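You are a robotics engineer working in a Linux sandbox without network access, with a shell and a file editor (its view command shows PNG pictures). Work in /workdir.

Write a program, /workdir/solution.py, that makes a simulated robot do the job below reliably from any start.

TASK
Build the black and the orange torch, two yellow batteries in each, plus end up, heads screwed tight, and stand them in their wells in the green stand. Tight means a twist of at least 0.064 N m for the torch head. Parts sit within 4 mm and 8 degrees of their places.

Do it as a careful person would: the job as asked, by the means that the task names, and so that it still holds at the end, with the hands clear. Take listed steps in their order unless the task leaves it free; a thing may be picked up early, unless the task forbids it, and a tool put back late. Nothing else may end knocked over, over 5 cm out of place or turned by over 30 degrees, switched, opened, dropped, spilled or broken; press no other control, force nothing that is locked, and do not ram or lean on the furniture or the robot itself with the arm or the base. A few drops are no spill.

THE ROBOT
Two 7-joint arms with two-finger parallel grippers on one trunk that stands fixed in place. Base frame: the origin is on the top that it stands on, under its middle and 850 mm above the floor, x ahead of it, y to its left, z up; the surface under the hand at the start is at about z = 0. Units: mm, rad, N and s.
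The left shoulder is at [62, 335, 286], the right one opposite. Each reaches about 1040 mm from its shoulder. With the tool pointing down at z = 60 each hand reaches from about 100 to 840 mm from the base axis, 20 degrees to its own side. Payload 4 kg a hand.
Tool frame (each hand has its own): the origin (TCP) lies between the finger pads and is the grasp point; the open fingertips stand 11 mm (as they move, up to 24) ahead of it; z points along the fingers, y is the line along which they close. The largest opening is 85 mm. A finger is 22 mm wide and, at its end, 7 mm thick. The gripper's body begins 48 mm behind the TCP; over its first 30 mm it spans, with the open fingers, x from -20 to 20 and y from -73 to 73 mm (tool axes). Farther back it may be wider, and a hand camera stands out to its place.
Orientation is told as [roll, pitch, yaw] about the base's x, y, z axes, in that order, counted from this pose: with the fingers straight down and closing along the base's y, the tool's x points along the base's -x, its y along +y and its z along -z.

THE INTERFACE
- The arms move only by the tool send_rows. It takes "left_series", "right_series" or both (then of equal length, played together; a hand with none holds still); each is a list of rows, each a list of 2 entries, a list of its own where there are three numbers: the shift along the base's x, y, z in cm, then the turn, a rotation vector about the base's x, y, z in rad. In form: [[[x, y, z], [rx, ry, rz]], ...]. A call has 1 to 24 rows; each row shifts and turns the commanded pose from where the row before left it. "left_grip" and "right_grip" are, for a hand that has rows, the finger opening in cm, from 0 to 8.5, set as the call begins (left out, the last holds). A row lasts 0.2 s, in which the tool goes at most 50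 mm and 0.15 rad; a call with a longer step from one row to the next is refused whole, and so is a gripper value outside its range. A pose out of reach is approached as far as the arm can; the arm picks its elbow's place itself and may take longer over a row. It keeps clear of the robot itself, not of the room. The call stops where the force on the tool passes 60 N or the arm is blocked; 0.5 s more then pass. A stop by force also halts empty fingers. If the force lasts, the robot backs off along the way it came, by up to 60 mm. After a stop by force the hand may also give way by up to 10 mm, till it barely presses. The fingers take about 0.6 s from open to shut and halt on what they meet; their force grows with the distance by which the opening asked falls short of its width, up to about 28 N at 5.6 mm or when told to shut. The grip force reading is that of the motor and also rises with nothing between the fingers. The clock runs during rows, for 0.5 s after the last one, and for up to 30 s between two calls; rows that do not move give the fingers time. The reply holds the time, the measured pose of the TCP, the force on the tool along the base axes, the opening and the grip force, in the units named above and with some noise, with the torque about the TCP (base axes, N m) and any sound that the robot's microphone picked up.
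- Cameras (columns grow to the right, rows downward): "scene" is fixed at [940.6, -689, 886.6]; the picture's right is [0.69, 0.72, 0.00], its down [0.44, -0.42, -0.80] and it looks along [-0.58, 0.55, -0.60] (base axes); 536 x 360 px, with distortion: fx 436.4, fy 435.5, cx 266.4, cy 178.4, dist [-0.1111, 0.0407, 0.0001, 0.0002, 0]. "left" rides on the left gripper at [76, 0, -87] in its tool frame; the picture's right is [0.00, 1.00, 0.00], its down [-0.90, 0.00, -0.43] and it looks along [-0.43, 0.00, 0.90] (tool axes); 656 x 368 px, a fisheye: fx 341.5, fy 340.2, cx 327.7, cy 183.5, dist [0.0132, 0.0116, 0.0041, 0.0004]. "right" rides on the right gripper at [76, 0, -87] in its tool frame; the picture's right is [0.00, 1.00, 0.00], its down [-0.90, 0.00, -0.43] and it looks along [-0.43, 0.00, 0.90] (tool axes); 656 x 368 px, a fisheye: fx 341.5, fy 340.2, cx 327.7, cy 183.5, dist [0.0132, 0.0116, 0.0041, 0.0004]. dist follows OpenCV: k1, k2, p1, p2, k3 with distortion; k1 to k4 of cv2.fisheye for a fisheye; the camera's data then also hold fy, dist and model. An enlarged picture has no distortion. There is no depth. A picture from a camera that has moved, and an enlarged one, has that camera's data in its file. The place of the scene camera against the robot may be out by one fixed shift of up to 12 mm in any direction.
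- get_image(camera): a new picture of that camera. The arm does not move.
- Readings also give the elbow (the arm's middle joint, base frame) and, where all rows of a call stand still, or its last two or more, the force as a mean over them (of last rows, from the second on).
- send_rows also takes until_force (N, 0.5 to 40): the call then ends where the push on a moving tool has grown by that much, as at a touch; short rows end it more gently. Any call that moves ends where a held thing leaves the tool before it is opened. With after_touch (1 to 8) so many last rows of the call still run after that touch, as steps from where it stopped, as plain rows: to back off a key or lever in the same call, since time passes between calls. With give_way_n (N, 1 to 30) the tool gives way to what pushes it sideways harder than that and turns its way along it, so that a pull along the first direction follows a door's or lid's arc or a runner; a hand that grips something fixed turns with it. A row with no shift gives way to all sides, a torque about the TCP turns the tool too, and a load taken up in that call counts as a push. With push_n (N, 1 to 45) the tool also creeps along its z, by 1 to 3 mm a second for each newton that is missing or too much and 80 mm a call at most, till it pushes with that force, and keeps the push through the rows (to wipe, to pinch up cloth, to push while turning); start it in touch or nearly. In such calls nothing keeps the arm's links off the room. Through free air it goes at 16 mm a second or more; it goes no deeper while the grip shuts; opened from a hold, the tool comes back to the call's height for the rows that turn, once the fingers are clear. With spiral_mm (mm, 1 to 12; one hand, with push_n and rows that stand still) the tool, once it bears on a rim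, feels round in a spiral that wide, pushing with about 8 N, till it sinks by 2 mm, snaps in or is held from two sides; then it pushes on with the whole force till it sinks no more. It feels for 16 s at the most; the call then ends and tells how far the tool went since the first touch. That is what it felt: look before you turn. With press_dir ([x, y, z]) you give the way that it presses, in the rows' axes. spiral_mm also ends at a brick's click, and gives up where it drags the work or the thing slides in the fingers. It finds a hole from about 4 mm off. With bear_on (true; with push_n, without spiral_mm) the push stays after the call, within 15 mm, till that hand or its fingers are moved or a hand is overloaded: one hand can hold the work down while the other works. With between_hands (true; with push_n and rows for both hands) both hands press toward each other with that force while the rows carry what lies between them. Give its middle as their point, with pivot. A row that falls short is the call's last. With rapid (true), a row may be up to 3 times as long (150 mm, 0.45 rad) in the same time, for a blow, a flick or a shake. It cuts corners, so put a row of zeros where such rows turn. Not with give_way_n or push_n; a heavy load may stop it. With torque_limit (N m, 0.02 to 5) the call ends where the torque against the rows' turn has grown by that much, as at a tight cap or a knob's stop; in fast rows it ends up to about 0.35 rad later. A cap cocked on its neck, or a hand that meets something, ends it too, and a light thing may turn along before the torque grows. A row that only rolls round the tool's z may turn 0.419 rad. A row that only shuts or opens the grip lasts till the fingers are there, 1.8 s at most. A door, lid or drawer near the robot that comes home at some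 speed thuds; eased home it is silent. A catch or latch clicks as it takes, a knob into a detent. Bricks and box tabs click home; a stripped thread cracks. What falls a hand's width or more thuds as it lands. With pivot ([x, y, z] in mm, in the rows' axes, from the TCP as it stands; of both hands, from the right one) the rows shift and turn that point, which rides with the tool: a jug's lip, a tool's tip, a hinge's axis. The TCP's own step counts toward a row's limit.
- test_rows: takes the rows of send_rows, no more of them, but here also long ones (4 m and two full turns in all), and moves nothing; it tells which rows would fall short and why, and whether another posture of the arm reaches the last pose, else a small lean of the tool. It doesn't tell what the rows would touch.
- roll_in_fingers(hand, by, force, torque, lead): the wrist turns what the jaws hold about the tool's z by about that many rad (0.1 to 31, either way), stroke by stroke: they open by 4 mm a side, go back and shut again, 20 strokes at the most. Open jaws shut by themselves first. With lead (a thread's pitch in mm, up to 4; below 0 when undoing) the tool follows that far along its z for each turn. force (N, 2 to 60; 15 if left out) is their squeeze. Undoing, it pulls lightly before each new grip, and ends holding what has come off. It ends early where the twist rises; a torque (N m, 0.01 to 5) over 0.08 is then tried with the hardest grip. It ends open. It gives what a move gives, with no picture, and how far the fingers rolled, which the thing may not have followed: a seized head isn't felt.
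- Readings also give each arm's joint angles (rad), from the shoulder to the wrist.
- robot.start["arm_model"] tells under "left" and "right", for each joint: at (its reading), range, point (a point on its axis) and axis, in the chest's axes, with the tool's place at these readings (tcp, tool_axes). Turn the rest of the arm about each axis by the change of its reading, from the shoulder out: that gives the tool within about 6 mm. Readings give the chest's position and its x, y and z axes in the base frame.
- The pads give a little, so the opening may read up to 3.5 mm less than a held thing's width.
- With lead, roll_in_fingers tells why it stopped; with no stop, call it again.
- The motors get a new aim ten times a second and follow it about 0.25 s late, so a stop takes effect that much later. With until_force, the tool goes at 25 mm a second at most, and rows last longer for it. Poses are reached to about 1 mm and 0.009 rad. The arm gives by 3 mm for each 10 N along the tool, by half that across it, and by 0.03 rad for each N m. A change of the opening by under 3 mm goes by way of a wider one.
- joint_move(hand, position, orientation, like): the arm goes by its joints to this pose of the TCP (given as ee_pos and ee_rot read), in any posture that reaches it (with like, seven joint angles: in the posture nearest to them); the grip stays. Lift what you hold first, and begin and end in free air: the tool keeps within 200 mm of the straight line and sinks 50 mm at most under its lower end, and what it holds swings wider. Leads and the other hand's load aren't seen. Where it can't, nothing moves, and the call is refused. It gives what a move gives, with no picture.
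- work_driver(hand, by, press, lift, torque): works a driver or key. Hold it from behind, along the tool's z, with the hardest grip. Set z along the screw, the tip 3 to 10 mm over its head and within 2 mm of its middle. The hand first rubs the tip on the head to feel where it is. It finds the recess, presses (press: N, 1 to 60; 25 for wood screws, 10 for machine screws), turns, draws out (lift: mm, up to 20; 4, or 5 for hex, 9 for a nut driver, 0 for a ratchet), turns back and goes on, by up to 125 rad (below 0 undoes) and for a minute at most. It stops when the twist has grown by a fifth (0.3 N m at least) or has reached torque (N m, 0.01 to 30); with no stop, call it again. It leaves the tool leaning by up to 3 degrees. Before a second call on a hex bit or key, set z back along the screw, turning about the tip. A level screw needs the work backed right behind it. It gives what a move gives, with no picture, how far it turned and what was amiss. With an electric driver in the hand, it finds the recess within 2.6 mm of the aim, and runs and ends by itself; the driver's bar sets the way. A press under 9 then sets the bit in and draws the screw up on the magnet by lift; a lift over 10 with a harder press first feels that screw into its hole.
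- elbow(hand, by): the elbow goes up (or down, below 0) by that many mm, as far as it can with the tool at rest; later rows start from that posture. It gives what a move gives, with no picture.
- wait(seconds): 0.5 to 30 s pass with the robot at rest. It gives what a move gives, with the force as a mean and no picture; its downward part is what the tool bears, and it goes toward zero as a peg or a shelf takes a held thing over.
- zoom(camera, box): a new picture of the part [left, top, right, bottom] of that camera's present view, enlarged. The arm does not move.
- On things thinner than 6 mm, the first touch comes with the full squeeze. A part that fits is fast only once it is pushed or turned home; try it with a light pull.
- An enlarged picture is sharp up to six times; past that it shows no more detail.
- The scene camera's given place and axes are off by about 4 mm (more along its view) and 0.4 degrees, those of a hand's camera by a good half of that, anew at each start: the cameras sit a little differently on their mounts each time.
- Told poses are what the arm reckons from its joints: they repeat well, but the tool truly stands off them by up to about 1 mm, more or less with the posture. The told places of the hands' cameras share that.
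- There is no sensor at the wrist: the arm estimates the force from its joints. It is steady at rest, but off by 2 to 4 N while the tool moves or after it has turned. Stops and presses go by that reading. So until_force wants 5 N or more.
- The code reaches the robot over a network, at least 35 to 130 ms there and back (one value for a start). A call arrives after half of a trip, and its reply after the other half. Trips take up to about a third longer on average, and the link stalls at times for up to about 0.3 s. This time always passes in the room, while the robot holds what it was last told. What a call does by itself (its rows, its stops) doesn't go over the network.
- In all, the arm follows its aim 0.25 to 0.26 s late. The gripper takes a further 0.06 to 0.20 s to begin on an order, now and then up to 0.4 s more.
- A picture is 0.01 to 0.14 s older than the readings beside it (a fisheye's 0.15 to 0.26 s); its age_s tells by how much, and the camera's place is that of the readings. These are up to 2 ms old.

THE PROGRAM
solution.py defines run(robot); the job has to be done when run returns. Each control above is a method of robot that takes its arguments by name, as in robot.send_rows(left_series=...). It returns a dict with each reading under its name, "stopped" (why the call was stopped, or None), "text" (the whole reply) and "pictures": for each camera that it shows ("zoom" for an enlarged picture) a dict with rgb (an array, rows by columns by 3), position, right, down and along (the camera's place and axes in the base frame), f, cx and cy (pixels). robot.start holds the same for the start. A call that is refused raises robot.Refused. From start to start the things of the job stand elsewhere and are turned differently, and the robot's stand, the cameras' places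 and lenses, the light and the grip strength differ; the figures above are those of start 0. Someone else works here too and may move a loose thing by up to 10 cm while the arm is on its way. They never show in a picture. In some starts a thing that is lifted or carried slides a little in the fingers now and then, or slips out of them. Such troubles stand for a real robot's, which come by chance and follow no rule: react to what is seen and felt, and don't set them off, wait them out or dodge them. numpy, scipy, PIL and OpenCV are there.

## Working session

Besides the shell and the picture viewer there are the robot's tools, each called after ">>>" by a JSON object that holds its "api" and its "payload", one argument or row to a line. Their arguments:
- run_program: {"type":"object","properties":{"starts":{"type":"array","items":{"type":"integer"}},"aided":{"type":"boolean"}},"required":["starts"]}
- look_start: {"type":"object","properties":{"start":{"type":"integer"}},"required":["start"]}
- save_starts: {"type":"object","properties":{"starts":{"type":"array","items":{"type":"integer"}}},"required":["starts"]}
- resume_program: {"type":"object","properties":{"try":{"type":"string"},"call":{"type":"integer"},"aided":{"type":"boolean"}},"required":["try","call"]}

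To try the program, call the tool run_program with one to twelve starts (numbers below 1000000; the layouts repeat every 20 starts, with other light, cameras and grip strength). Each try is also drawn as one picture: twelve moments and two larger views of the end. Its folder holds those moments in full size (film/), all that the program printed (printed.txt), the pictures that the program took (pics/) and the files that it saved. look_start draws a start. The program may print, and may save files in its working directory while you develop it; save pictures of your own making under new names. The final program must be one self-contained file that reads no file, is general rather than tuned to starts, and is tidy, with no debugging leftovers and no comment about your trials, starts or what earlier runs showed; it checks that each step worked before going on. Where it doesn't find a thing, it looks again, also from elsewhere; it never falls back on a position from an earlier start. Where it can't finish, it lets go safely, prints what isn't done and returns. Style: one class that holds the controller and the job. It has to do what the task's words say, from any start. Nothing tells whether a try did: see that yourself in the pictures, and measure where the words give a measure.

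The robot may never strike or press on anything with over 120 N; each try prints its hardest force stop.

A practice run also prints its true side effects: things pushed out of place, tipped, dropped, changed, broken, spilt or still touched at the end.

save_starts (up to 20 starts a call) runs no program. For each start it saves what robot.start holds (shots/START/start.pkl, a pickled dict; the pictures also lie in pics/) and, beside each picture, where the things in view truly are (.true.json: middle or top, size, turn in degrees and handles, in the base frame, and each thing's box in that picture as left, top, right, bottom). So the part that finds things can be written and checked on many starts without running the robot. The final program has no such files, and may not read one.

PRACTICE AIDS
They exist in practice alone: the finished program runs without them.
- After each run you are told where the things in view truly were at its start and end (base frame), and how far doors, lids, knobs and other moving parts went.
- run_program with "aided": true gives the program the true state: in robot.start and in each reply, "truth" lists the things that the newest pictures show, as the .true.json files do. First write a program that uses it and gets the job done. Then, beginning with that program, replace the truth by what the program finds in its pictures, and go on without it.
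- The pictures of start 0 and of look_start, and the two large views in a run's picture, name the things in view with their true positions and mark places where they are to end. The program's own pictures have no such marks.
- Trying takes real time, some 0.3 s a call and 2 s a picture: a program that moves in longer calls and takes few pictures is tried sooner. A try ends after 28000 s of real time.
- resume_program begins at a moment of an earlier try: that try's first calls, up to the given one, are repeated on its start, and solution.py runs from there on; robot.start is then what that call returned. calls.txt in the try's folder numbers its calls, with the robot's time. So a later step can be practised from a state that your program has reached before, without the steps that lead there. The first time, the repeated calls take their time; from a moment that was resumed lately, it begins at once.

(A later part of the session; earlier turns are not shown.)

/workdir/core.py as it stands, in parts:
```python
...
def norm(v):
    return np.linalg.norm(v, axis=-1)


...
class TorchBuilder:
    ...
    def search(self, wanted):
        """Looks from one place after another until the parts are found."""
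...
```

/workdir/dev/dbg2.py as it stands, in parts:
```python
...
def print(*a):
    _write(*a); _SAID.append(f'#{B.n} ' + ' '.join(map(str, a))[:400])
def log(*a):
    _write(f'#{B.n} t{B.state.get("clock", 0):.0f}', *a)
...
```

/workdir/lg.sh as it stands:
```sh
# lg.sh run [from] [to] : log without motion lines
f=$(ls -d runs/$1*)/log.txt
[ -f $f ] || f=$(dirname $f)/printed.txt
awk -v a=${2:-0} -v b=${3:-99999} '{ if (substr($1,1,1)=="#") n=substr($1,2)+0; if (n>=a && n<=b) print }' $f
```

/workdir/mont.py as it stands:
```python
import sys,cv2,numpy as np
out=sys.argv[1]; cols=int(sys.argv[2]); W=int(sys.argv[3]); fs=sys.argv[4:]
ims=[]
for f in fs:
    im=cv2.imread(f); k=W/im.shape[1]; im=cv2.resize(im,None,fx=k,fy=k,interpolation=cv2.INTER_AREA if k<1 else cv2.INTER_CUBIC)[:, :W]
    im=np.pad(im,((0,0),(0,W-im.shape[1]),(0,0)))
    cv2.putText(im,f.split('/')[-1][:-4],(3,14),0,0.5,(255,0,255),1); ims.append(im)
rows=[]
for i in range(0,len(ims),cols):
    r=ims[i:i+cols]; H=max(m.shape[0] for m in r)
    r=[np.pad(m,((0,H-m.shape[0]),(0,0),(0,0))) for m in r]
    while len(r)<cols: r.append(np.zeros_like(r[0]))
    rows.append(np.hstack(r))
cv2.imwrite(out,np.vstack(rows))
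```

```bash
cd /workdir && cat > dev/cf.py <<'E'
import re,glob,sys,numpy as np
np.set_printoptions(precision=1,suppress=True)
rows=[]
for f in sorted(glob.glob('runs/0[2-9][0-9]*/log.txt')+glob.glob('runs/01[6-9]*/log.txt')):
    L=open(f).read().split('\n')
    for i,l in enumerate(L):
        m=re.search(r'confirm <(\w+ \w+) \[(.*?)\]',l)
        if not m: continue
        s=np.array(m[2].split(),float); j=0
        for k in L[i+1:i+40]:
            if re.search(r'= (True|False)',k): break
            g=re.search(r'fit .* top \[(.*?)\] axis.*share (\S+) n (\d+)',k)
            if g:
                d=np.array(g[1].split(),float)-s; j+=1
                rows.append((m[1],j,np.linalg.norm(d),float(g[2]),int(g[3]),f.split('/')[1],l.split()[0],d))
from collections import defaultdict
G=defaultdict(list)
for r in rows: G[r[:1]].append(r)
for k,v in G.items():
    d=np.array([r[2] for r in v]); s=np.array([r[3] for r in v]); n=np.array([r[4] for r in v])
    print(k,len(v),'shift',np.percentile(d,[50,90,100]),'share',np.percentile(s*100,[0,10,50]),'n',np.percentile(n,[0,10,50]))
    for r in sorted(v,key=lambda r:-r[2])[:6]: print('    ',r[1],f'{r[2]:.1f}',*r[3:])
    for r in sorted(v,key=lambda r:r[3])[:3]: print('  lo',r[1],f'{r[2]:.1f}',*r[3:])
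E
python3 dev/cf.py
```

```text
('black head',) 57 shift [0.9 1.8 8.3] share [77.  83.6 89. ] n [151. 152. 152.]
     1 8.3 0.93 151 023_start103 #154 [-4.4  6.9  1.2]
     3 7.2 0.77 152 023_start103 #154 [-3.6  6.1  1. ]
     2 6.9 0.92 153 023_start103 #154 [-3.8  5.6  1. ]
     1 2.1 0.89 151 018_start55 #151 [-2.1  0.2  0.2]
     1 2.1 0.89 152 020_start75 #168 [-0.4  2.1  0.3]
     1 1.9 0.84 151 023_start100 #166 [-1.4  1.3  0.3]
  lo 3 7.2 0.77 152 023_start103 #154 [-3.6  6.1  1. ]
  lo 1 0.4 0.78 152 017_start64 #137 [-0.2 -0.4 -0. ]
  lo 1 0.7 0.81 152 017_start56 #141 [ 0.1 -0.6 -0.1]
('black torch',) 54 shift [1.3 2.3 3.7] share [56. 74. 91.] n [152. 152. 152.]
     1 3.7 0.58 152 023_start102 #180 [ 2.5  2.7 -0. ]
     1 3.6 0.56 152 018_start63 #214 [ 3.4 -1.2 -0. ]
     1 2.8 0.91 152 022_start87 #184 [-0.1 -2.8 -0.1]
     1 2.7 0.75 152 017_start59 #170 [ 2.1 -1.7 -0.1]
     1 2.7 0.99 152 018_start55 #191 [-2.1 -1.7 -0.1]
     1 2.4 0.97 152 020_start78 #175 [-0.8 -2.2 -0.1]
  lo 1 3.6 0.56 152 018_start63 #214 [ 3.4 -1.2 -0. ]
  lo 1 3.7 0.58 152 023_start102 #180 [ 2.5  2.7 -0. ]
  lo 1 1.0 0.7 152 023_start92 #178 [ 1.   0.2 -0.1]
('orange barrel',) 62 shift [1.6 2.8 6.2] share [ 7.  22.3 99. ] n [ 40. 105. 106.]
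     1 6.2 0.15 55 022_start89 #201 [ 1.9 -5.9 -0.8]
     3 4.3 0.25 106 022_start89 #201 [-0.1  4.2  0.5]
     3 4.2 0.26 106 020_start71 #181 [-4.   1.1  0.4]
     2 3.6 0.18 51 020_start71 #181 [-0.8  3.5  0.5]
     1 3.1 0.97 105 023_start101 #191 [ 2.6 -1.7 -0.4]
     1 2.9 1.0 106 023_start99 #200 [ 2.5 -1.4 -0.4]
  lo 3 2.2 0.07 106 017_start52 #191 [-1.2  1.8  0.3]
  lo 1 2.3 0.1 40 020_start71 #181 [0.2 2.2 0.2]
  lo 1 2.4 0.13 61 017_start52 #191 [ 2.2  1.  -0. ]
('orange head',) 52 shift [1.1 2.1 2.6] share [ 90.  97. 100.] n [151. 151. 152.]
     1 2.6 0.98 151 020_start77 #276 [1.3 2.2 0.2]
     1 2.5 1.0 151 023_start100 #295 [0.5 2.4 0.3]
     1 2.3 0.99 152 020_start79 #293 [-2.2  0.7  0.3]
     1 2.2 1.0 152 017_start53 #275 [1.1 1.9 0.2]
     1 2.1 0.97 152 017_start56 #280 [-1.2  1.8  0.4]
     1 2.1 0.99 152 018_start70 #286 [-1.4 -1.6 -0. ]
  lo 1 0.2 0.9 152 022_start83 #284 [-0.2  0.1 -0. ]
  lo 1 1.8 0.95 152 018_start52 #333 [-1.7 -0.5  0.2]
  lo 1 0.2 0.95 152 023_start94 #277 [0.1 0.  0.1]
('orange torch',) 52 shift [0.9 1.7 3.4] share [ 79.   85.3 100. ] n [152. 152. 152.]
     1 3.4 0.79 152 023_start92 #317 [-3.2  1.1 -0.1]
     1 3.1 0.98 152 022_start87 #337 [ 2.5 -1.8 -0.1]
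     1 2.1 0.99 152 018_start64 #304 [ 2.  -0.6 -0.1]
     1 2.0 1.0 152 023_start102 #312 [ 1.9  0.6 -0. ]
     1 1.9 0.99 152 020_start76 #311 [ 1.8 -0.6 -0. ]
     1 1.7 0.9 152 022_start82 #338 [ 1.6 -0.6 -0. ]
  lo 1 1.6 0.79 152 022_start90 #320 [ 1.2  1.1 -0. ]
  lo 1 3.4 0.79 152 023_start92 #317 [-3.2  1.1 -0.1]
  lo 1 0.9 0.82 152 020_start77 #316 [-0.8  0.4 -0.1]
```

```bash
cd /workdir && cat src/a_head.py
```

```text
"""Builds the black and the orange torch and stands them in their wells.

Each torch is built in the bench's slotted tube, which keeps the barrel from turning while the head is screwed on.
All parts are round, and are measured by laying their outlines on the edges in the hand cameras' pictures.
Lengths are in mm, angles in rad, and places in the base frame unless told otherwise.
"""
from dataclasses import dataclass, field, replace

import cv2
import numpy as np
from scipy.optimize import least_squares
from scipy.spatial.transform import Rotation, Slerp

UP = np.array([0.0, 0.0, 1.0])
TOOL_DOWN = np.diag([-1.0, 1.0, -1.0])
HANDS = ('left', 'right')
OTHER = {'left': 'right', 'right': 'left'}
SIDE = {'left': 1.0, 'right': -1.0}
STILL = [[0.0, 0.0, 0.0], [0.0, 0.0, 0.0]]
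ROLL_LIMIT = 2.6
TWIST = 0.2                                     # N m, with which the heads are tightened

# Radius and length of the parts, and how far the fingers reach down them.
SIZES = {'battery': (13.0, 50.0), 'barrel': (16.5, 122.0), 'head': (21.3, 30.0), 'torch': (21.3, 142.0)}
FINGER_REACH = 23.0
SWITCH_LEVEL = 67.0                             # from a barrel's foot up to its switch

# Colour planes in which edges are sought.
LIGHT, YELLOW, ORANGE = range(3)

# Outlines, from the middle of the top face. A row is (kind, radius, level, plane, sign). 'side' is the pair of
# flanks, down to a further level; 'end' the silhouette of an end; 'band' a line round the wall; 'ring' a circle on
# an end face, or as deep in a recess as told, with the radius of its mouth; 'near' a ring's half toward the camera;
# and 'hint' such a half of the tube round the part, which helps to find it but not to measure it. The sign tells
# whether the plane rises or falls outward (for a band: toward the foot); 0 is either.
OUTLINES = {
    'yellow battery': [('ring', 12.55, -1.0, LIGHT, -1), ('side', 12.9, -10.0, YELLOW, -1, -46.0),
                       ('band', 12.7, -8.4, YELLOW, 1), ('band', 12.7, -48.4, YELLOW, -1), ('ring', 12.5, -49.5, LIGHT, 0)],
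    'black well': [('ring', 19.4, 0.0, LIGHT, -1), ('ring', 27.0, 0.0, LIGHT, 1)],
    'orange well': [('ring', 19.3, 0.0, ORANGE, 1), ('ring', 27.0, 0.0, ORANGE, -1)],
    'tube': [('ring', 17.35, 0.0, LIGHT, 1), ('end', 20.7, 0.0, LIGHT, -1)],
}
for name, paint, fall, border in (('black', LIGHT, 1, 0), ('orange', ORANGE, -1, -1)):
    OUTLINES[name + ' rim'] = [('ring', 14.05, 0.0, LIGHT, 1), ('end', 16.35, -1.1, paint, fall),
                               ('hint', 17.35, -14.0, LIGHT, 1)]
    OUTLINES[name + ' barrel'] = OUTLINES[name + ' rim'][:2] + [
        ('side', 16.4, -4.0, paint, fall, -118.0), ('end', 16.3, -122.0, paint, fall)]
    OUTLINES[name + ' lens'] = [('near', 18.7, -0.1, paint, -fall), ('ring', 18.75, -1.2, paint, -fall, 1.0, 18.7),
                                ('end', 21.2, 0.0, paint, border), ('side', 21.6, -8.0, paint, border, -24.0)]
    OUTLINES[name + ' head'] = OUTLINES[name + ' lens'] + [
        ('end', 20.7, -30.0, paint, border), ('ring', 17.0, -30.0, LIGHT, 0),
        ('ring', 12.45, -19.6, LIGHT, 1, 10.4, 16.3), ('ring', 3.0, -25.9, LIGHT, -1, 4.0, 16.3)]
    OUTLINES[name + ' torch'] = OUTLINES[name + ' lens'] + [
        ('side', 16.4, -45.0, paint, fall, -138.0), ('end', 16.3, -142.0, paint, fall)]

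# The bench's fixed furniture, from the middle of the green stand, with y from the orange well to the black one.
WELL_SPACING, WELL_TOP, WELL_DEPTH = 84.0, 40.0, 34.0
TUBE_MOUTH, TUBE_AXIS, TUBE_DEPTH = (-54.2, 490.8, 208.4), (0.07, -0.12, 0.99), 108.0
NEST = (-72.5, 403.0, 36.0)
# Boxes (x, y, half x, half y, turn, rounding, bottom, top) to keep clear of.
FURNITURE = np.array([
    (0, 0, 31, 77, 0, 0, 0, 40),            # green stand
    (-72, 450, 55, 110, 0, 0, 0, 36),       # fixture plate
    (-115, 471, 16, 38, 0.75, 0, 0, 75),    # its sensor
    (-64, 508, 12, 14, 0, 22, 0, 150),      # tube, with its leads
    (-56, 494, 2, 4, 0, 22, 0, 208),
    (-17, 226, 83, 44, -0.84, 0, 0, 27),    # second fixture
    (-89, 244, 24, 12, -0.87, 0, 0, 41),
    (-24, 252, 7, 7, -0.84, 0, 0, 88),
    (31, 195, 7, 7, -0.84, 0, 0, 88),
    (176, 202, 48, 85, 0, 0, 0, 21),        # bulb fixture
    (178, 196, 36, 52, 0, 0, 0, 58),
    (137, 170, 26, 38, 0, 0, 0, 310),
    (87, 128, 23, 23, 0, 0, 0, 452),        # lamp post
    (87, 128, 31, 30, 0, 0, 0, 250),
    (105, -114, 37, 133, 0, 0, 0, 40),      # rack and its torches
    (105, -147, 0, 65, 0, 24, 0, 151),
    (-150, -44, 81, 58, 0, 0, 0, 15),       # tray and its batteries
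    (-150, -47, 67, 44, 0, 0, 0, 55),
    (-35, -194, 22, 86, 0, 0, 0, 40),       # spare bulbs
    (-180, -194, 52, 66, 0, 0, 0, 55),      # battery tester
    (-150, -440, 65, 55, 0, 0, 0, 70),      # meters and supply
    (110, -380, 75, 80, 0, 0, 0, 80),
    (20, 1010, 100, 120, 0, 0, 0, 150),
    (-160, 560, 35, 290, 0, 0, 0, 1),       # cables
    (55, 385, 25, 20, 0, 0, 0, 1),
], float)

# The robot's own mast and arm mounts, as such boxes in the base frame.
MAST = np.array([(0, 0, 0, 0, 0, 51, 0, 42), (0, 0, 28, 28, 0, 11, 42, 62), (0, 0, 0, 0, 0, 30, 62, 86),
                 (-16, 0, 90, 26, 0, 0, 86, 115), (-5, 0, 25, 20, 0, 0, 86, 250), (-45, 0, 30, 20, 0, 0, 86, 480),
                 (-95, 0, 40, 20, 0, 0, 86, 900)], float)
MOUNTS = np.array([(60, 330, 0, 0, 0, 50, 0, 330), (60, -330, 0, 0, 0, 50, 0, 330)], float)

# Spheres that cover an arm's links: the shares of wrist, elbow and shoulder in the centre, and the radius.
ARM = np.array([(0.85, 0.15, 0, 62), (0.68, 0.32, 0, 62), (0.51, 0.49, 0, 64), (0.34, 0.66, 0, 68), (0.17, 0.83, 0, 72),
                (0, 1, 0, 76), (0, 0.82, 0.18, 74), (0, 0.64, 0.36, 72), (0, 0.46, 0.54, 72)])


# Geometry

def norm(v):
    return np.linalg.norm(v, axis=-1)


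def unit(v):
    v = np.asarray(v, float)
    return v / (norm(v)[..., None] + 1e-12)


def dot(a, b):
    return np.sum(a * b, axis=-1)


def aside(v, axis):
    """The part of v that is square to axis."""
    return v - axis * dot(v, axis)[..., None]


def across(v, axis):
    return unit(aside(v, axis))


def turn(vector):
    return Rotation.from_rotvec(vector).as_matrix()


def frame(z, x):
    """The axes (as columns) with this z, and x as near to the given one as may be."""
    z = unit(z)
    x = across(np.asarray(x, float), z)
    return np.stack(np.broadcast_arrays(x, np.cross(z, x), z), axis=-1)


def square_to(axis):
    """Two unit vectors that are square to axis and to each other; the second is level."""
    return frame(axis, UP if abs(axis[2]) < 0.95 else [1.0, 0.0, 0.0]).T[:2]


def around(axis, count):
    """So many unit vectors, evenly spread round an axis."""
    angles = np.arange(count) * 2 * np.pi / count
    return np.column_stack([np.cos(angles), np.sin(angles)]) @ square_to(axis)


def angle(a, b):
    return np.arccos(np.clip(dot(unit(a), unit(b)), -1, 1))


def angle_about(axis, a, b):
    """The angle by which a must turn about axis to point toward b."""
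    a, b = aside(a, axis), aside(b, axis)
    return np.arctan2(dot(np.cross(a, b), axis), dot(a, b))


def swing(a, b):
    """The least rotation that takes direction a to direction b."""
    return turn(unit(np.cross(a, b)) * angle(a, b))


def grid(*spans, step):
    """All shifts on a grid that reaches as far as each of these vectors, both ways."""
    shifts = np.zeros((1, 3))
    for span in spans:
        count = int(norm(span) / step)
        shifts = (shifts[:, None] + np.outer(np.arange(-count, count + 1) * step, unit(span))).reshape(-1, 3)
    return shifts


def fingertip(opening):
    """How far ahead of the TCP the fingertips stand at this opening."""
    return np.interp(opening, [0, 26, 45, 65, 85], [24.5, 24.0, 22.0, 18.0, 11.0])


def hand_spheres(opening):
    """Spheres (x, y, z, radius), in the tool frame, that cover the hand."""
    half, tip = opening / 2, fingertip(opening)
    finger = [(x, half + 4, tip - 4, 4.5) for x in (-7, 7)]
    finger += [(x, half + 6.5, tip - z, 7) for x in (-5, 5) for z in (13, 24, 35)]
    finger += [(x, half + 17, tip - 52, 12) for x in (-6, 6)]
    finger += [(0, half / 2 + 33, -52, 18), (0, half / 5 + 47, -72, 18), (0, 18, -75, 27)]
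    body = [(0, 0, -112, 40), (-38, 0, -90, 21), (-38, 0, -112, 21), (81, 0, -96, 24), (55, 0, -112, 16),
            (60, 24, -155, 30), (60, -24, -155, 30)] + [(0, 0, z, 46) for z in (-155, -195, -235, -275)]
    return np.array(finger + [(x, -y, z, r) for x, y, z, r in finger] + body + [(0, 0, -310, 58)], float)


def placed(spheres, position, axes):
    """Spheres of the tool frame, at tool poses (..., 3) and (..., 3, 3)."""
    centres = position[..., None, :] + spheres[:, :3] @ np.swapaxes(axes, -1, -2)
    return np.concatenate([centres, np.broadcast_to(spheres[:, 3:], centres.shape[:-1] + (1,))], axis=-1)


def beyond(*offsets):
    """The distance to a box from a point that lies so far beyond it along each of its axes; below 0 inside."""
    return np.sqrt(np.sum(np.maximum(offsets, 0) ** 2, axis=0)) + np.minimum(np.max(offsets, axis=0), 0)


def beside_boxes(points, boxes):
    """How far each point is from each box, seen from above: (..., boxes)."""
    dx, dy = points[..., 0, None] - boxes[:, 0], points[..., 1, None] - boxes[:, 1]
    cos, sin = np.cos(boxes[:, 4]), np.sin(boxes[:, 4])
    return beyond(np.abs(cos * dx + sin * dy) - boxes[:, 2], np.abs(cos * dy - sin * dx) - boxes[:, 3]) - boxes[:, 5]


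def box_distances(points, boxes):
    """How far each point is from the nearest of the boxes."""
    levels = points[..., 2, None]
    return beyond(beside_boxes(points, boxes), np.maximum(levels - boxes[:, 7], boxes[:, 6] - levels)).min(axis=-1)


def box_gaps(spheres, boxes):
    """For each set of spheres (..., n, 4) the least gap to the boxes."""
    return (box_distances(spheres, boxes) - spheres[..., 3]).min(axis=-1)


def sphere_gaps(spheres, others):
    """For each set of spheres (..., n, 4) the least gap to the other spheres (m, 4)."""
    a, b = spheres[..., :3], others[:, :3]
    gaps = np.sqrt(np.maximum(dot(a, a)[..., None] - 2 * a @ b.T + dot(b, b), 0)) - others[:, 3]
    return (gaps.min(axis=-1) - spheres[..., 3]).min(axis=-1)
```

```bash
cd /workdir && cat src/c_control.py
```

```text
class TorchBuilder:
    """The controller of both arms, and the job."""

    def __init__(self, robot):
        self.robot = robot
        self.state = robot.start
        self.held = dict.fromkeys(HANDS)        # the part in each hand
        self.hold = dict.fromkeys(HANDS)        # and how it sits there, in the tool frame
        self.taken_by = {}                      # the grasp by which it was picked up
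        self.parked = set()
        self.parts = []
        self.random = np.random.default_rng(0)
        self.boxes = MAST
        self.wells, self.tube, self.nest = {}, None, None
        self.shoulder, self.roll_sign, self.camera = {}, {}, {}
        for hand in HANDS:
            model = robot.start['arm_model'][hand]
            joints, tcp = np.array(model['point']), np.array(model['tcp'])
            self.shoulder[hand] = joints[0] * [1, 1, 0] + robot.start['chest position']
            self.links = norm(np.array([joints[3] - joints[1], joints[5] - joints[3], tcp - joints[5]]))
            self.roll_sign[hand] = np.sign(np.dot(model['axis'][6], tcp - joints[5]))
            view, tool = self.make_view('scene', robot.start['pictures'][hand]), self.axes(hand)
            self.camera[hand] = dict(view, eye=(view['eye'] - self.position(hand)) @ tool, axes=tool.T @ view['axes'])
        self.camera['scene'] = self.make_view('scene', robot.start['pictures']['scene'])

    # Readings

    def call(self, control, **arguments):
        try:
            reply = getattr(self.robot, control)(**arguments)
        except self.robot.Refused as refusal:
            raise Trouble(f'{control} was refused: {refusal}') from None
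        self.state = {**self.state, **reply}
        return reply

    def position(self, hand):
        return np.array(self.state[hand + '_ee_pos'], float)

    def axes(self, hand):
        return Rotation.from_euler('xyz', self.state[hand + '_ee_rot']).as_matrix() @ TOOL_DOWN

    def opening(self, hand):
        return self.state[hand + '_grip_width']

    def load(self, hand):
        """The part in the hand, where it now is."""
        return self.hold[hand].carried(self.position(hand), self.axes(hand))

    def by_top(self, hand):
        hold = self.hold[hand]
        return norm(hold.top) < norm(hold.foot) and not hold.by_ends

    def holder(self, part):
        return next((hand for hand in HANDS if self.held[hand] is part), None)

    # Pictures

    def lens_at(self, hand, position, axes):
        """What the hand's camera would be at this pose of the tool, on which it rides."""
        mount = self.camera[hand]
        return dict(mount, tcp=position, tool=axes, opening=self.opening(hand), eye=position + axes @ mount['eye'],
                    axes=axes @ mount['axes'])

    def lens(self, camera):
        return self.lens_at(camera, self.position(camera), self.axes(camera)) if camera in HANDS else self.camera[camera]

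    def make_view(self, camera, picture):
        view = dict(picture, planes=colour_planes(picture['rgb']))
        if camera in HANDS:
            lens = self.lens(camera)
            return dict(view, **{name: lens[name] for name in ('tcp', 'tool', 'opening', 'eye', 'axes')})
        axes = Rotation.from_matrix(np.column_stack([picture[k] for k in ('right', 'down', 'along')])).as_matrix()
        return dict(view, eye=np.array(picture['position'], float), axes=axes)

    def picture(self, camera):
        return self.make_view(camera, self.call('get_image', camera=camera)['pictures'][camera])

    def close_up(self, camera, points, margin):
        """An enlarged picture of what lies within margin (mm) of the points."""
        lens, points = self.lens(camera), np.reshape(points, (-1, 3))
        size = np.array(lens['rgb'].shape[1::-1])
        pixels, spare = project(lens, points), margin * pixels_per_mm(lens, points)[:, None]
        low, high = np.clip([(pixels - spare).min(axis=0), (pixels + spare).max(axis=0)], 0, size)
        half = np.clip(max(high - low) / 2, size[0] / 12, size[1] / 2 - 1)
        middle = np.clip((low + high) / 2, half, size - half - 1)
        box = [int(v) for v in (*(middle - half), *(middle + half))]
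        return self.make_view(camera, self.call('zoom', camera=camera, box=box)['pictures']['zoom'])

    # Reach and clearance

    def posture(self, hand, position, along):
        """Elbow, wrist and forearm direction, elbow up, for TCP positions and tool directions."""
        upper, fore, tool = self.links
        wrist = position - tool * along
        span = wrist - self.shoulder[hand]
        length = norm(span)[..., None]
        ahead = (upper ** 2 - fore ** 2 + length ** 2) / (2 * length)
        rise = np.sqrt(np.maximum(upper ** 2 - ahead ** 2, 0))
        elbow = self.shoulder[hand] + ahead * unit(span) + rise * across(UP, unit(span))
        return elbow, wrist, unit(wrist - elbow)

    def roll(self, hand, position, axes):
        """The angle of the last joint at this pose; it is zero where the camera faces away from the arm."""
        along = axes[..., 2]
        return angle_about(along, self.posture(hand, position, along)[2], axes[..., 0])

    def present_roll(self, hand):
        roll = self.roll(hand, self.position(hand), self.axes(hand))
        joint = self.roll_sign[hand] * self.state[hand + '_joint angles'][6]
        return roll + 2 * np.pi * np.round((joint - roll) / (2 * np.pi))

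    def rolled(self, hand, position, along, roll):
        """The tool's axes for a direction and an angle of the last joint."""
        zero = across(self.posture(hand, position, along)[2], along)
        roll = np.asarray(roll)[..., None]
        return frame(along, np.cos(roll) * zero + np.sin(roll) * np.cross(along, zero))

    def planned_joints(self, hand):
        """The joint angles with which the arm would have its elbow up at the present pose."""
        position, along, sign = self.position(hand), self.axes(hand)[:, 2], self.roll_sign[hand]
        elbow, wrist, fore = self.posture(hand, position, along)
        upper, out = unit(elbow - self.shoulder[hand]), across(wrist - self.shoulder[hand], UP)
        twist = angle_about(fore, np.cross(upper, fore), np.cross(fore, along))
        return np.array([-sign * np.arctan2(out[1], out[0]), np.arctan2(upper @ out, upper[2]), 0, angle(upper, fore),
                         sign * twist, angle(fore, along), sign * self.present_roll(hand)])

    def reach_margin(self, hand, position, axes):
        """How far (roughly in mm) the poses are from the limits of the shoulder, the elbow and the wrist."""
        along = axes[..., 2]
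        elbow, wrist, fore = self.posture(hand, position, along)
        span = wrist - self.shoulder[hand]
        length, bend = norm(span), angle(fore, along)
        twist = angle(np.cross(elbow - self.shoulder[hand], fore), np.cross(fore, along))
        return np.min([length - 252, self.links[0] + self.links[1] - 18 - length, 200 * (1.98 - bend),
                       200 * (bend - 0.3), 200 * (1.9 - twist), norm(span[..., :2]) - 110,
                       200 * (2.4 - np.abs(np.arctan2(span[..., 1], span[..., 0])))], axis=0)

    def in_reach(self, hand, position, axes, margin=4.0):
        return (self.reach_margin(hand, position, axes) > margin) & (np.abs(self.roll(hand, position, axes)) < ROLL_LIMIT)

    def arm_spheres(self, hand, position, axes, opening, elbow=None):
        """Spheres (..., n, 4) that cover the hand and, as the last ones, the arm's links at these poses."""
        planned, wrist, _ = self.posture(hand, position, axes[..., 2])
        joints = np.stack(np.broadcast_arrays(wrist, planned if elbow is None else elbow, self.shoulder[hand]), axis=-2)
        centres = ARM[:, :3] @ joints
        links = np.concatenate([centres, np.broadcast_to(ARM[:, 3:], centres.shape[:-1] + (1,))], axis=-1)
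        return np.concatenate([placed(hand_spheres(opening), position, axes), links], axis=-2)

    def loose_spheres(self, ignore=()):
        return [part.spheres() for part in self.parts
                if part.top is not None and part not in ignore and not self.holder(part)]

    def clearance(self, hand, position, axes, opening, ignore=(), load=None, other_arm=False):
        """The least gap from the arm, and from a load (a part in the tool frame), to all else."""
        spheres = self.arm_spheres(hand, position, axes, opening)
        gap = box_gaps(spheres[..., :-len(ARM), :], MOUNTS)
        if load:
            spheres = np.concatenate([spheres, placed(load.spheres(), position, axes)], axis=-2)
        gap = np.min([gap, box_gaps(spheres, self.boxes), (spheres[..., 2] - spheres[..., 3]).min(axis=-1)], axis=0)
        things = self.loose_spheres(ignore)
        if other_arm:
            other = OTHER[hand]
            arm = self.arm_spheres(other, self.position(other), self.axes(other), self.opening(other),
                                   np.array(self.state[other + '_elbow']))
            things.append(arm + [0, 0, 0, 15])
        return np.minimum(gap, sphere_gaps(spheres, np.concatenate(things))) if things else gap

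    def room(self, hand, positions, axes, opening, ignore=(), load=None):
        """The clearance at each of the poses; -inf where one is out of reach."""
        gaps, able = np.full(len(positions), -np.inf), self.in_reach(hand, positions, axes)
        if able.any():
            gaps[able] = self.clearance(hand, positions[able], axes[able], opening, ignore, load)
        return gaps

    def strain(self, hand, positions, axes):
        """A cost for poses near the limits of the arm's reach."""
        return (3 * np.maximum(0, 1 - self.reach_margin(hand, positions, axes) / 40)
                + 2 * np.maximum(0, np.abs(self.roll(hand, positions, axes)) - 2.2))

    def effort(self, hand, positions, axes):
        """A cost of getting to these poses, by which to choose between otherwise equal ones."""
        return (self.strain(hand, positions, axes) + norm(positions - self.position(hand)) / 600 + 1.0 * (hand in self.parked)
                + 0.2 * np.abs(self.roll(hand, positions, axes) - self.present_roll(hand)))

    # Moves

    def play(self, hand, positions, axes, **options):
        """Sends the rows that lead through these poses. Returns why the robot stopped, or None."""
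        self.parked.discard(hand)
        positions = np.vstack([self.position(hand), positions])
        axes = np.concatenate([self.axes(hand)[None], axes])
        turns = Rotation.from_matrix(axes[1:] @ np.swapaxes(axes[:-1], 1, 2)).as_rotvec()
        rows = np.stack([np.diff(positions, axis=0) / 10, turns], axis=1).tolist()
        for first in range(0, len(rows), 24):
            stopped = self.call('send_rows', **{hand + '_series': rows[first:first + 24]}, **options)['stopped']
            self.check_hold(hand)
            if stopped:
                return stopped
        return None

    def line(self, hand, position, axes=None, step=30.0, **options):
        """Moves straight to a pose. Returns why the robot stopped, or None."""
        start, begin = self.position(hand), self.axes(hand)
        rotation = np.zeros(3) if axes is None else Rotation.from_matrix(axes @ begin.T).as_rotvec()
        count = int(max(norm(position - start) / step, norm(rotation) / 0.12)) + 1
        shares = np.arange(1, count + 1)[:, None] / count
        return self.play(hand, start + shares * (position - start), turn(shares * rotation) @ begin, **options)

    def move(self, hand, position, axes=None, step=30.0):
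        """Moves straight to a pose, which nothing should hinder."""
        stopped = self.line(hand, position, axes, step)
        if stopped:
            raise Trouble(f'the {hand} arm was stopped: {stopped}')

    def shift(self, hand, by, step=30.0):
        self.move(hand, self.position(hand) + by, step=step)

    def settle(self, hand, position, axes, along):
        """Moves straight to a pose and works off what is left of the error across a direction."""
        self.move(hand, position, axes)
        for _ in range(2):
            miss = aside(position - self.position(hand), along)
            if norm(miss) < 0.45 and angle(self.axes(hand)[:, 2], axes[:, 2]) < 0.007:
                break
            self.move(hand, self.position(hand) + 0.7 * miss, axes)

    def grip(self, hand, opening):
        if abs(opening - self.opening(hand)) > 2:
            self.call('send_rows', **{hand + '_series': [STILL], hand + '_grip': min(opening, 85.0) / 10})

    def release(self, hand, extra=16.0):
        hold, self.held[hand], self.hold[hand] = self.hold[hand], None, None
        self.grip(hand, hold.widths[1] + extra)

    def check_hold(self, hand):
        """Raises if what the hand held has left it."""
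        part = self.held[hand]
        if part and (self.opening(hand) < min(self.hold[hand].widths[0], 33) - 7 or 'left the tool' in str(self.state['stopped'])):
            middle = self.load(hand).middle
            if part.top is None or norm(aside(middle - part.middle, part.axis)) > 15:
                part.lose(middle)
            self.held[hand] = self.hold[hand] = None
            self.call('wait', seconds=2)
            raise Trouble(f'the {part} slipped from the {hand} hand')

    def course(self, hand, corners, along, roll):
        """Poses close together along the corners; the tool turns on the way between the second and the last but one."""
        begin, first = self.axes(hand), self.present_roll(hand)
        legs = norm(np.diff(corners, axis=0))
        tilt = unit(np.cross(begin[:, 2], along)) * angle(begin[:, 2], along)
        turning = abs(roll - first) + norm(tilt)
        middle = legs[1:-1] + 1e-6
        costs = np.concatenate([legs[:1], middle * max(1, 200 * turning / middle.sum()), legs[-1:]]) + 1e-6
        marks = np.concatenate([[0], np.cumsum(costs)])
        at = np.concatenate([np.linspace(a, b, int((b - a) / 18) + 2)[1:] for a, b in zip(marks, marks[1:])])
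        positions = np.column_stack([np.interp(at, marks, corners[:, k]) for k in range(3)])
        shares = np.interp(at, marks[[1, -2]], [0, 1])
        return positions, self.rolled(hand, positions, turn(np.outer(shares, tilt)) @ begin[:, 2],
                                      first + shares * (roll - first))

    def passage(self, hand, position, axes):
        """A test of which poses on the way to this one are in reach and leave a gap; near its ends less will do."""
        def gaps(*poses):
            return self.clearance(hand, *poses, self.opening(hand), load=self.hold[hand], other_arm=True)

        ends = np.array([self.position(hand), position]), np.array([self.axes(hand), axes])
        end_gaps, end_margins = gaps(*ends), self.reach_margin(hand, *ends)

        def passable(positions, turned, gap):
            away = norm(positions[:, None] - ends[0])
            good = self.reach_margin(hand, positions, turned) >= (end_margins - 5 + 0.1 * away).min(axis=1, initial=0)
            least_gap = (end_gaps - 1.5 + 0.12 * np.maximum(away - 60, 0)).min(axis=1, initial=gap)
            return good & (gaps(positions, turned) >= least_gap)

        return passable

    def route(self, hand, position, axes):
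        """The shortest of some plain ways to a pose that is in reach and clear all along, or None."""
        start, roll, passable = self.position(hand), self.roll(hand, position, axes), self.passage(hand, position, axes)
        ways = []
        for lift in (0, 35, 70, 110, 160, 220, 290, 370):
            level = min(start[2], position[2]) + lift
            ends = [np.append(p[:2], max(p[2], level)) for p in (start, position)]
            height = max(ends[0][2], ends[1][2])
            detours = [[]] + [[[x, y, height]] for x in (180, 270, 360)
                              for y in (start[1], position[1], (start[1] + position[1]) / 2, 0.0)]
            detours += [[[x, start[1], height], [x, position[1], height]] for x in (200, 290, 370)]
            ways += [np.array([start, ends[0], *detour, ends[1], position]) for detour in detours]
        ways.sort(key=lambda way: norm(np.diff(way, axis=0)).sum() + 40 * len(way))
        courses = (self.course(hand, way, axes[:, 2], roll) + (gap,) for gap in (25, 12) for way in ways)
        return next((course[:2] for course in courses if passable(*course).all()), None)

    def winding_route(self, hand, position, axes):
        """A way to a pose, found by growing random branches from both its ends until two meet; or None.

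        A state on it is the position, and the tool's direction and roll scaled to lengths.
        """
        passable, scale = self.passage(hand, position, axes), 200

        def poses(states):
            return states[:, :3], self.rolled(hand, states[:, :3], unit(states[:, 3:6]), states[:, 6] / scale)

        def stretch(first, last):
            states = np.linspace(first, last, int(norm(last - first) / 14) + 2)[1:]
            good = (norm(states[:, 3:6]) > 0.75 * scale) & passable(*poses(states), 15)
            return states[:np.argmin(np.append(good, False))], good.all()

        def grow(tree, target):
            branch = min(tree, key=lambda branch: norm(branch[-1] - target))
            states, whole = stretch(branch[-1], target)
            if len(states):
                tree.append(branch + [states[-1 if whole else len(states) * 2 // 3]])
            return whole

        trees = ([[np.r_[self.position(hand), scale * self.axes(hand)[:, 2], scale * self.present_roll(hand)]]],
                 [[np.r_[position, scale * axes[:, 2], scale * self.roll(hand, position, axes)]]])
        for count in range(800):
            tree, other = trees[count % 2], trees[1 - count % 2]
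            target = self.random.uniform([130, -450, 150, -1, -1, -1, -ROLL_LIMIT], [480, 450, 450, 1, 1, 0, ROLL_LIMIT])
            target = np.r_[target[:3], scale * unit(target[3:6]), scale * target[6]]
            if count % 8 < 4:
                target = tree[-1][-1] + (target - tree[-1][-1]) * 0.3 * (self.random.random(7) < 0.4) + np.r_[60 * UP, np.zeros(4)]
            grow(tree, target)
            if grow(other, tree[-1][-1]):
                corners, way = trees[0][-1] + trees[1][-1][-2::-1], []
                while len(corners) > 1:
                    far = next((k for k in range(len(corners) - 1, 1, -1) if stretch(corners[0], corners[k])[1]), 1)
                    way.append(np.linspace(corners[0], corners[far], int(norm(corners[far] - corners[0]) / 14) + 2)[1:])
                    corners = corners[far:]
                return poses(np.concatenate(way))
        return None

    def sway(self, hand, joints):
        """The tool's poses while the joints go to these angles, at which it stands as it does now."""
        model, shares = self.robot.start['arm_model'][hand], np.linspace(0, 1, 15)[:, None]
        angles = (1 - shares) * self.state[hand + '_joint angles'] + shares * joints - model['at']
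        positions, axes = np.array(model['tcp']), np.eye(3)
        for joint in reversed(range(7)):
            point, rotation = model['point'][joint], turn(np.outer(angles[:, joint], model['axis'][joint]))
            positions, axes = point + dot(rotation, (positions - point)[..., None, :]), rotation @ axes
        positions += self.position(hand) - (1 - shares) * positions[0] - shares * positions[-1]
        return positions, axes @ axes[0].T @ self.axes(hand)

    def straighten(self, hand):
        """Brings the elbow up again where it has drifted aside, if the tool has room to sway as it does so."""
        position, axes, joints = self.position(hand), self.axes(hand), self.planned_joints(hand)
        if np.abs(joints - self.state[hand + '_joint angles']).max() < 0.35 or not self.in_reach(hand, position, axes, 0):
            return
        way = self.sway(hand, joints)
        gaps = self.clearance(hand, *way, self.opening(hand), load=self.hold[hand], other_arm=True)
        if gaps.min() > 8 + 0.3 * norm(way[0] - position).max():
            try:
                self.call('joint_move', hand=hand, position=position.tolist(), like=joints.tolist(),
                          orientation=Rotation.from_matrix(axes @ TOOL_DOWN).as_euler('xyz').tolist())
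            except Trouble as trouble:
                print(trouble)
            self.check_hold(hand)

    def follow(self, hand, positions, axes):
        """Plays a course of close poses in rows of a safe length, as far as the arm keeps to it."""
        positions = np.vstack([self.position(hand), positions])
        turns = Rotation.from_matrix(np.concatenate([self.axes(hand)[None], axes]))
        steps = np.maximum(norm(np.diff(positions, axis=0)) / (32 if self.held[hand] else 44),
                           (turns[1:] * turns[:-1].inv()).magnitude() / 0.135) + 1e-6
        marks = np.concatenate([[0], np.cumsum(steps)])
        count = int(marks[-1] + 1) + 1
        weights = np.minimum(1, (np.minimum(np.arange(count), np.arange(count)[::-1]) + 1) / 2)
        at = np.minimum(np.cumsum(weights) / weights.sum(), 1) * marks[-1]
        self.straighten(hand)
        for stretch in np.array_split(at, count // 11 + 1):
            places = np.column_stack([np.interp(stretch, marks, positions[:, k]) for k in range(3)])
            stopped = self.play(hand, places, Slerp(marks, turns)(stretch).as_matrix())
            if stopped:
                raise Trouble(f'the {hand} arm was stopped: {stopped}')
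            self.straighten(hand)
            if norm(places[-1] - self.position(hand)) > 6:
                return

    def go(self, hand, positions, axes, costs=None):
        """Takes the hand by a clear way to a pose, or to the cheapest of several that it can get to."""
        positions, axes = np.reshape(positions, (-1, 3)), np.reshape(axes, (-1, 3, 3))
        costs = np.zeros(1) if costs is None else costs
        goals = np.argsort(costs)[:min(5, np.isfinite(costs).sum())]
        for index, planner in [(index, self.route) for index in goals] + [(index, self.winding_route) for index in goals[:2]]:
            for _ in range(3):
                way = planner(hand, positions[index], axes[index])
                if way is None:
                    break
                self.follow(hand, *way)
                turned = Rotation.from_matrix(axes[index] @ self.axes(hand).T).magnitude()
                if norm(positions[index] - self.position(hand)) < 4 and turned < 0.03:
                    return index
        raise Trouble(f'no clear way for the {hand} arm')

    def park(self, hand):
        """Takes a hand out of the other's way, to its own side."""
        if hand not in self.parked:
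            places = np.array([[x, SIDE[hand] * 580, z] for x in (280.0, 350.0) for z in (300.0, 360.0)])
            along = np.tile(-UP, (len(places), 1))
            axes = self.rolled(hand, places, along, np.full(len(places), np.clip(self.present_roll(hand), -2, 2)))
            self.go(hand, places, axes, np.arange(len(places)))
            self.parked.add(hand)

    def vantage(self, point, directions, distance, hands=HANDS):
        """Takes a camera to look at a point from one of these directions. Returns its hand."""
        options = []
        for hand in (hand for hand in hands if not self.held[hand]):
            sights = [[-np.sin(off), 0, np.cos(off)] for off in (0.05, 0.25, 0.5)]
            axes = np.concatenate([frame(-direction, around(direction, 16)) @ frame(sight, [1, 0, 0]).T
                                   for direction in directions for sight in sights])
            eyes = point + distance * np.repeat(directions, 16 * len(sights), axis=0)
            positions = eyes - axes @ self.camera[hand]['eye']
            costs = self.effort(hand, positions, axes) + 2 * angle(axes[:, :, 2], -UP)
            best = np.argsort(np.where(self.in_reach(hand, positions, axes), costs, np.inf))[:150]
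            positions, axes, costs = positions[best], axes[best], costs[best]
            costs[self.room(hand, positions, axes, self.opening(hand)) < 15] = np.inf
            options.append((costs.min(), hand, positions, axes, costs))
        _, hand, *poses = min(options, key=lambda option: option[0])
        if not np.isfinite(poses[2]).any():
            raise Trouble('no hand can look from there')
        self.park(OTHER[hand])
        self.go(hand, *poses)
        return hand

    def hover(self, hand, position, axes, outline, top, axis):
        """Goes to the pose, or a little to one side of it, so that the camera shows most of an outline."""
        sideways = across(axes[:, 0] - axes[:, 2] * 0.7, UP)
        offsets = np.array([0.0, -25, 25, -50, 50, -75, -100])
        positions, all_axes = position + np.outer(offsets, sideways), np.tile(axes, (len(offsets), 1, 1))
        costs = np.abs(offsets) / 400
        for index, place in enumerate(positions):
            lens = self.lens_at(hand, place, axes)
            if self.hold[hand]:
                lens['cover'] = self.hold[hand].carried(place, axes).spheres()
            whole = len(contour(outline, top, axis, lens['eye'])[0])
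            costs[index] -= 1.5 * len(contour_in(lens, outline, top, axis)[0]) / max(whole, 100)
            costs[index] += 2 * max(0, 0.4 - angle(lens['eye'] - top, axis)) * any(row[0] == 'side' for row in outline)
        gaps = self.room(hand, positions, all_axes, self.opening(hand), load=self.hold[hand])
        costs[(gaps < 12) & (offsets != 0)] = np.inf
        self.go(hand, positions, all_axes, costs)
```

```bash
cd /workdir && sh lg.sh 023_start102 172 186 | cut -c1-200; sh lg.sh 018_start63 208 218 | grep -E "fit|sits|confirm" | cut -c1-200; ls runs/023_start102/f18* runs/018_start63/f21*; ls runs/023_start92/f18* runs/023_start92/f3[12]*
```

```text
#172 t290       fit black torch top [ 396.96 -320.84  219.16] axis [0.01 0.   1.  ] share 0.75 n 251
#172 t290     = True
#172 t290     hold <black torch [ 0.73 -0.16  1.14] [ 0.01 -0.01 -1.  ]> None
#173 t290       fit black well top [ 444.02 -334.38   40.05] axis [0. 0. 1.] share 1.00 n 220
#174 t292         send r n3 p[443.4, -335.0, 210.6] F[1.4, 0.8, -2.4] w42.8 g32.5 e23 q  
#175 t292         send r n1 p[443.3, -333.6, 188.8] F[1.5, -0.6, -1.0] w42.8 g32.8 e26 q  
#176 t293         send r n1 p[443.4, -333.5, 189.3] F[1.5, 0.0, -1.1] w42.8 g32.5 e26 q  
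#177 t294         send r n1 p[443.1, -334.5, 189.6] F[1.7, 0.4, -1.5] w42.8 g32.6 e26 q  
#177 t294    lower right <seat black well [ 444.01 -334.38   40.03]> 35.50
#178 t299         send r n21 p[443.6, -334.1, 147.5] F[-1.7, 1.2, -1.8] w42.8 g32.4 e29 q[0.2, 0.4, 0.3, 2.0, -0.2, 0.8, -0.1] {'until_force': 5} 
#178 t299     = 35.66
#179 t300         send r n1 p[443.7, -334.1, 147.6] F[-1.4, 0.1, 0.5] w58.4 g0.0 e29 q {'right_grip': 5.86} 
#180 t301         send r n3 p[443.1, -334.5, 193.1] F[-1.4, -0.1, 0.5] w58.4 g0.2 e25 q  
#180 t301   sits <black torch [392.75 109.59 241.62] [ 0.07 -0.12  0.99]> <seat black well [ 444.01 -334.38   40.03]> 34.00
#180 t301    confirm <black torch [ 444.01 -334.38  148.03] [0. 0. 1.]>
#181 t302         send r n4 p[449.9, -338.9, 219.9] F[-1.1, -0.8, -0.2] w58.4 g0.0 e15 q[0.2, 0.2, 0.3, 1.9, -0.1, 0.9, 0.1]  
#182 t302       fit black lens top [ 446.5  -331.66  148.01] axis [-0. -0.  1.] share 0.58 n 152
#182 t302     = True
#182 t302    = True
#182 t302 mount_barrel orange
#182 t302  bring <orange barrel [ 224.5  -123.66  122.  ] [ 0. -0.  1.]> <seat tube [391.49 115.02 208.04]> .
#182 t302   pick <orange barrel [ 224.5  -123.66  122.  ] [ 0. -0.  1.]> <seat tube [391.49 115.02 208.04]>
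#182 t302    plan_grasp <orange barrel [ 224.5  -123.66  122.  ] [ 0. -0.  1.]> <seat tube [391.49 115.02 208.04]>
#182 t302     = <grasp right [ 224.5  -123.66  122.26] z[-0.  0. -1.] x[ 0.71  0.71 -0.  ] o53.0 True>
#183 t304         send r n1 p[449.7, -338.8, 219.6] F[-1.2, -0.8, -1.0] w53.2 g0.2 e15 q {'right_grip': 5.3} 
#184 t306         send r n10 p[224.3, -123.5, 191.8] F[-1.6, -0.3, -0.6] w53.2 g0.0 e12 q[0.7, 0.1, -0.2, 2.2, 0.0, 0.9, -0.1]  
#184 t306    examine right <orange barrel [ 224.5  -123.66  122.  ] [ 0. -0.  1.]>
#185 t306       fit orange barrel top [ 227.61 -124.12  121.99] axis [-0.  0.  1.] share 0.81 n 216
#185 t306       fit orange barrel top [ 228.15 -124.31   -0.05] axis [-0. -0. -1.] share 0.69 n 126
#185 t306     key [ 0.1 -1.  -0. ]
#185 t306    plan_grasp <orange barrel [ 227.61 -124.12  121.99] [ 0. -0.  1.]> <seat tube [391.49 115.02 208.04]>
#185 t306     = <grasp right [ 227.62 -124.12  122.26] z[-0.  0. -1.] x[ 0.71  0.71 -0.  ] o53.0 True>
#186 t308         send r n2 p[227.9, -124.7, 153.9] F[-1.0, 1.8, -0.3] w53.2 g0.0 e18 q  
#208 t312       fit black torch top [ 345.53 -169.52  218.43] axis [ 0.01 -0.    1.  ] share 0.85 n 250
#209 t312       fit black well top [ 394.45 -183.14   39.93] axis [ 0. -0.  1.] share 1.00 n 220
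#214 t321   sits <black torch [342.52 260.6  241.76] [ 0.07 -0.12  0.99]> <seat black well [ 394.45 -183.14   39.97]> 34.00
#214 t321    confirm <black torch [ 394.45 -183.14  147.97] [0. 0. 1.]>
#216 t322       fit black lens top [ 397.85 -184.3   147.95] axis [-0.  0.  1.] share 0.56 n 152
runs/018_start63/f216_050.jpg
runs/018_start63/f219_051.jpg
runs/018_start63/f219_052.jpg
runs/023_start102/f182_045.jpg
runs/023_start102/f185_046.jpg
runs/023_start102/f185_047.jpg
runs/023_start92/f180_048.jpg
runs/023_start92/f185_049.jpg
runs/023_start92/f185_050.jpg
runs/023_start92/f310_072.jpg
runs/023_start92/f319_073.jpg
```

```bash
cd /workdir && python3 mont.py v/m.png 2 600 runs/018_start63/f216_050.jpg runs/023_start102/f182_045.jpg runs/023_start92/f180_048.jpg runs/023_start92/f319_073.jpg
```

```text
(no output)
```

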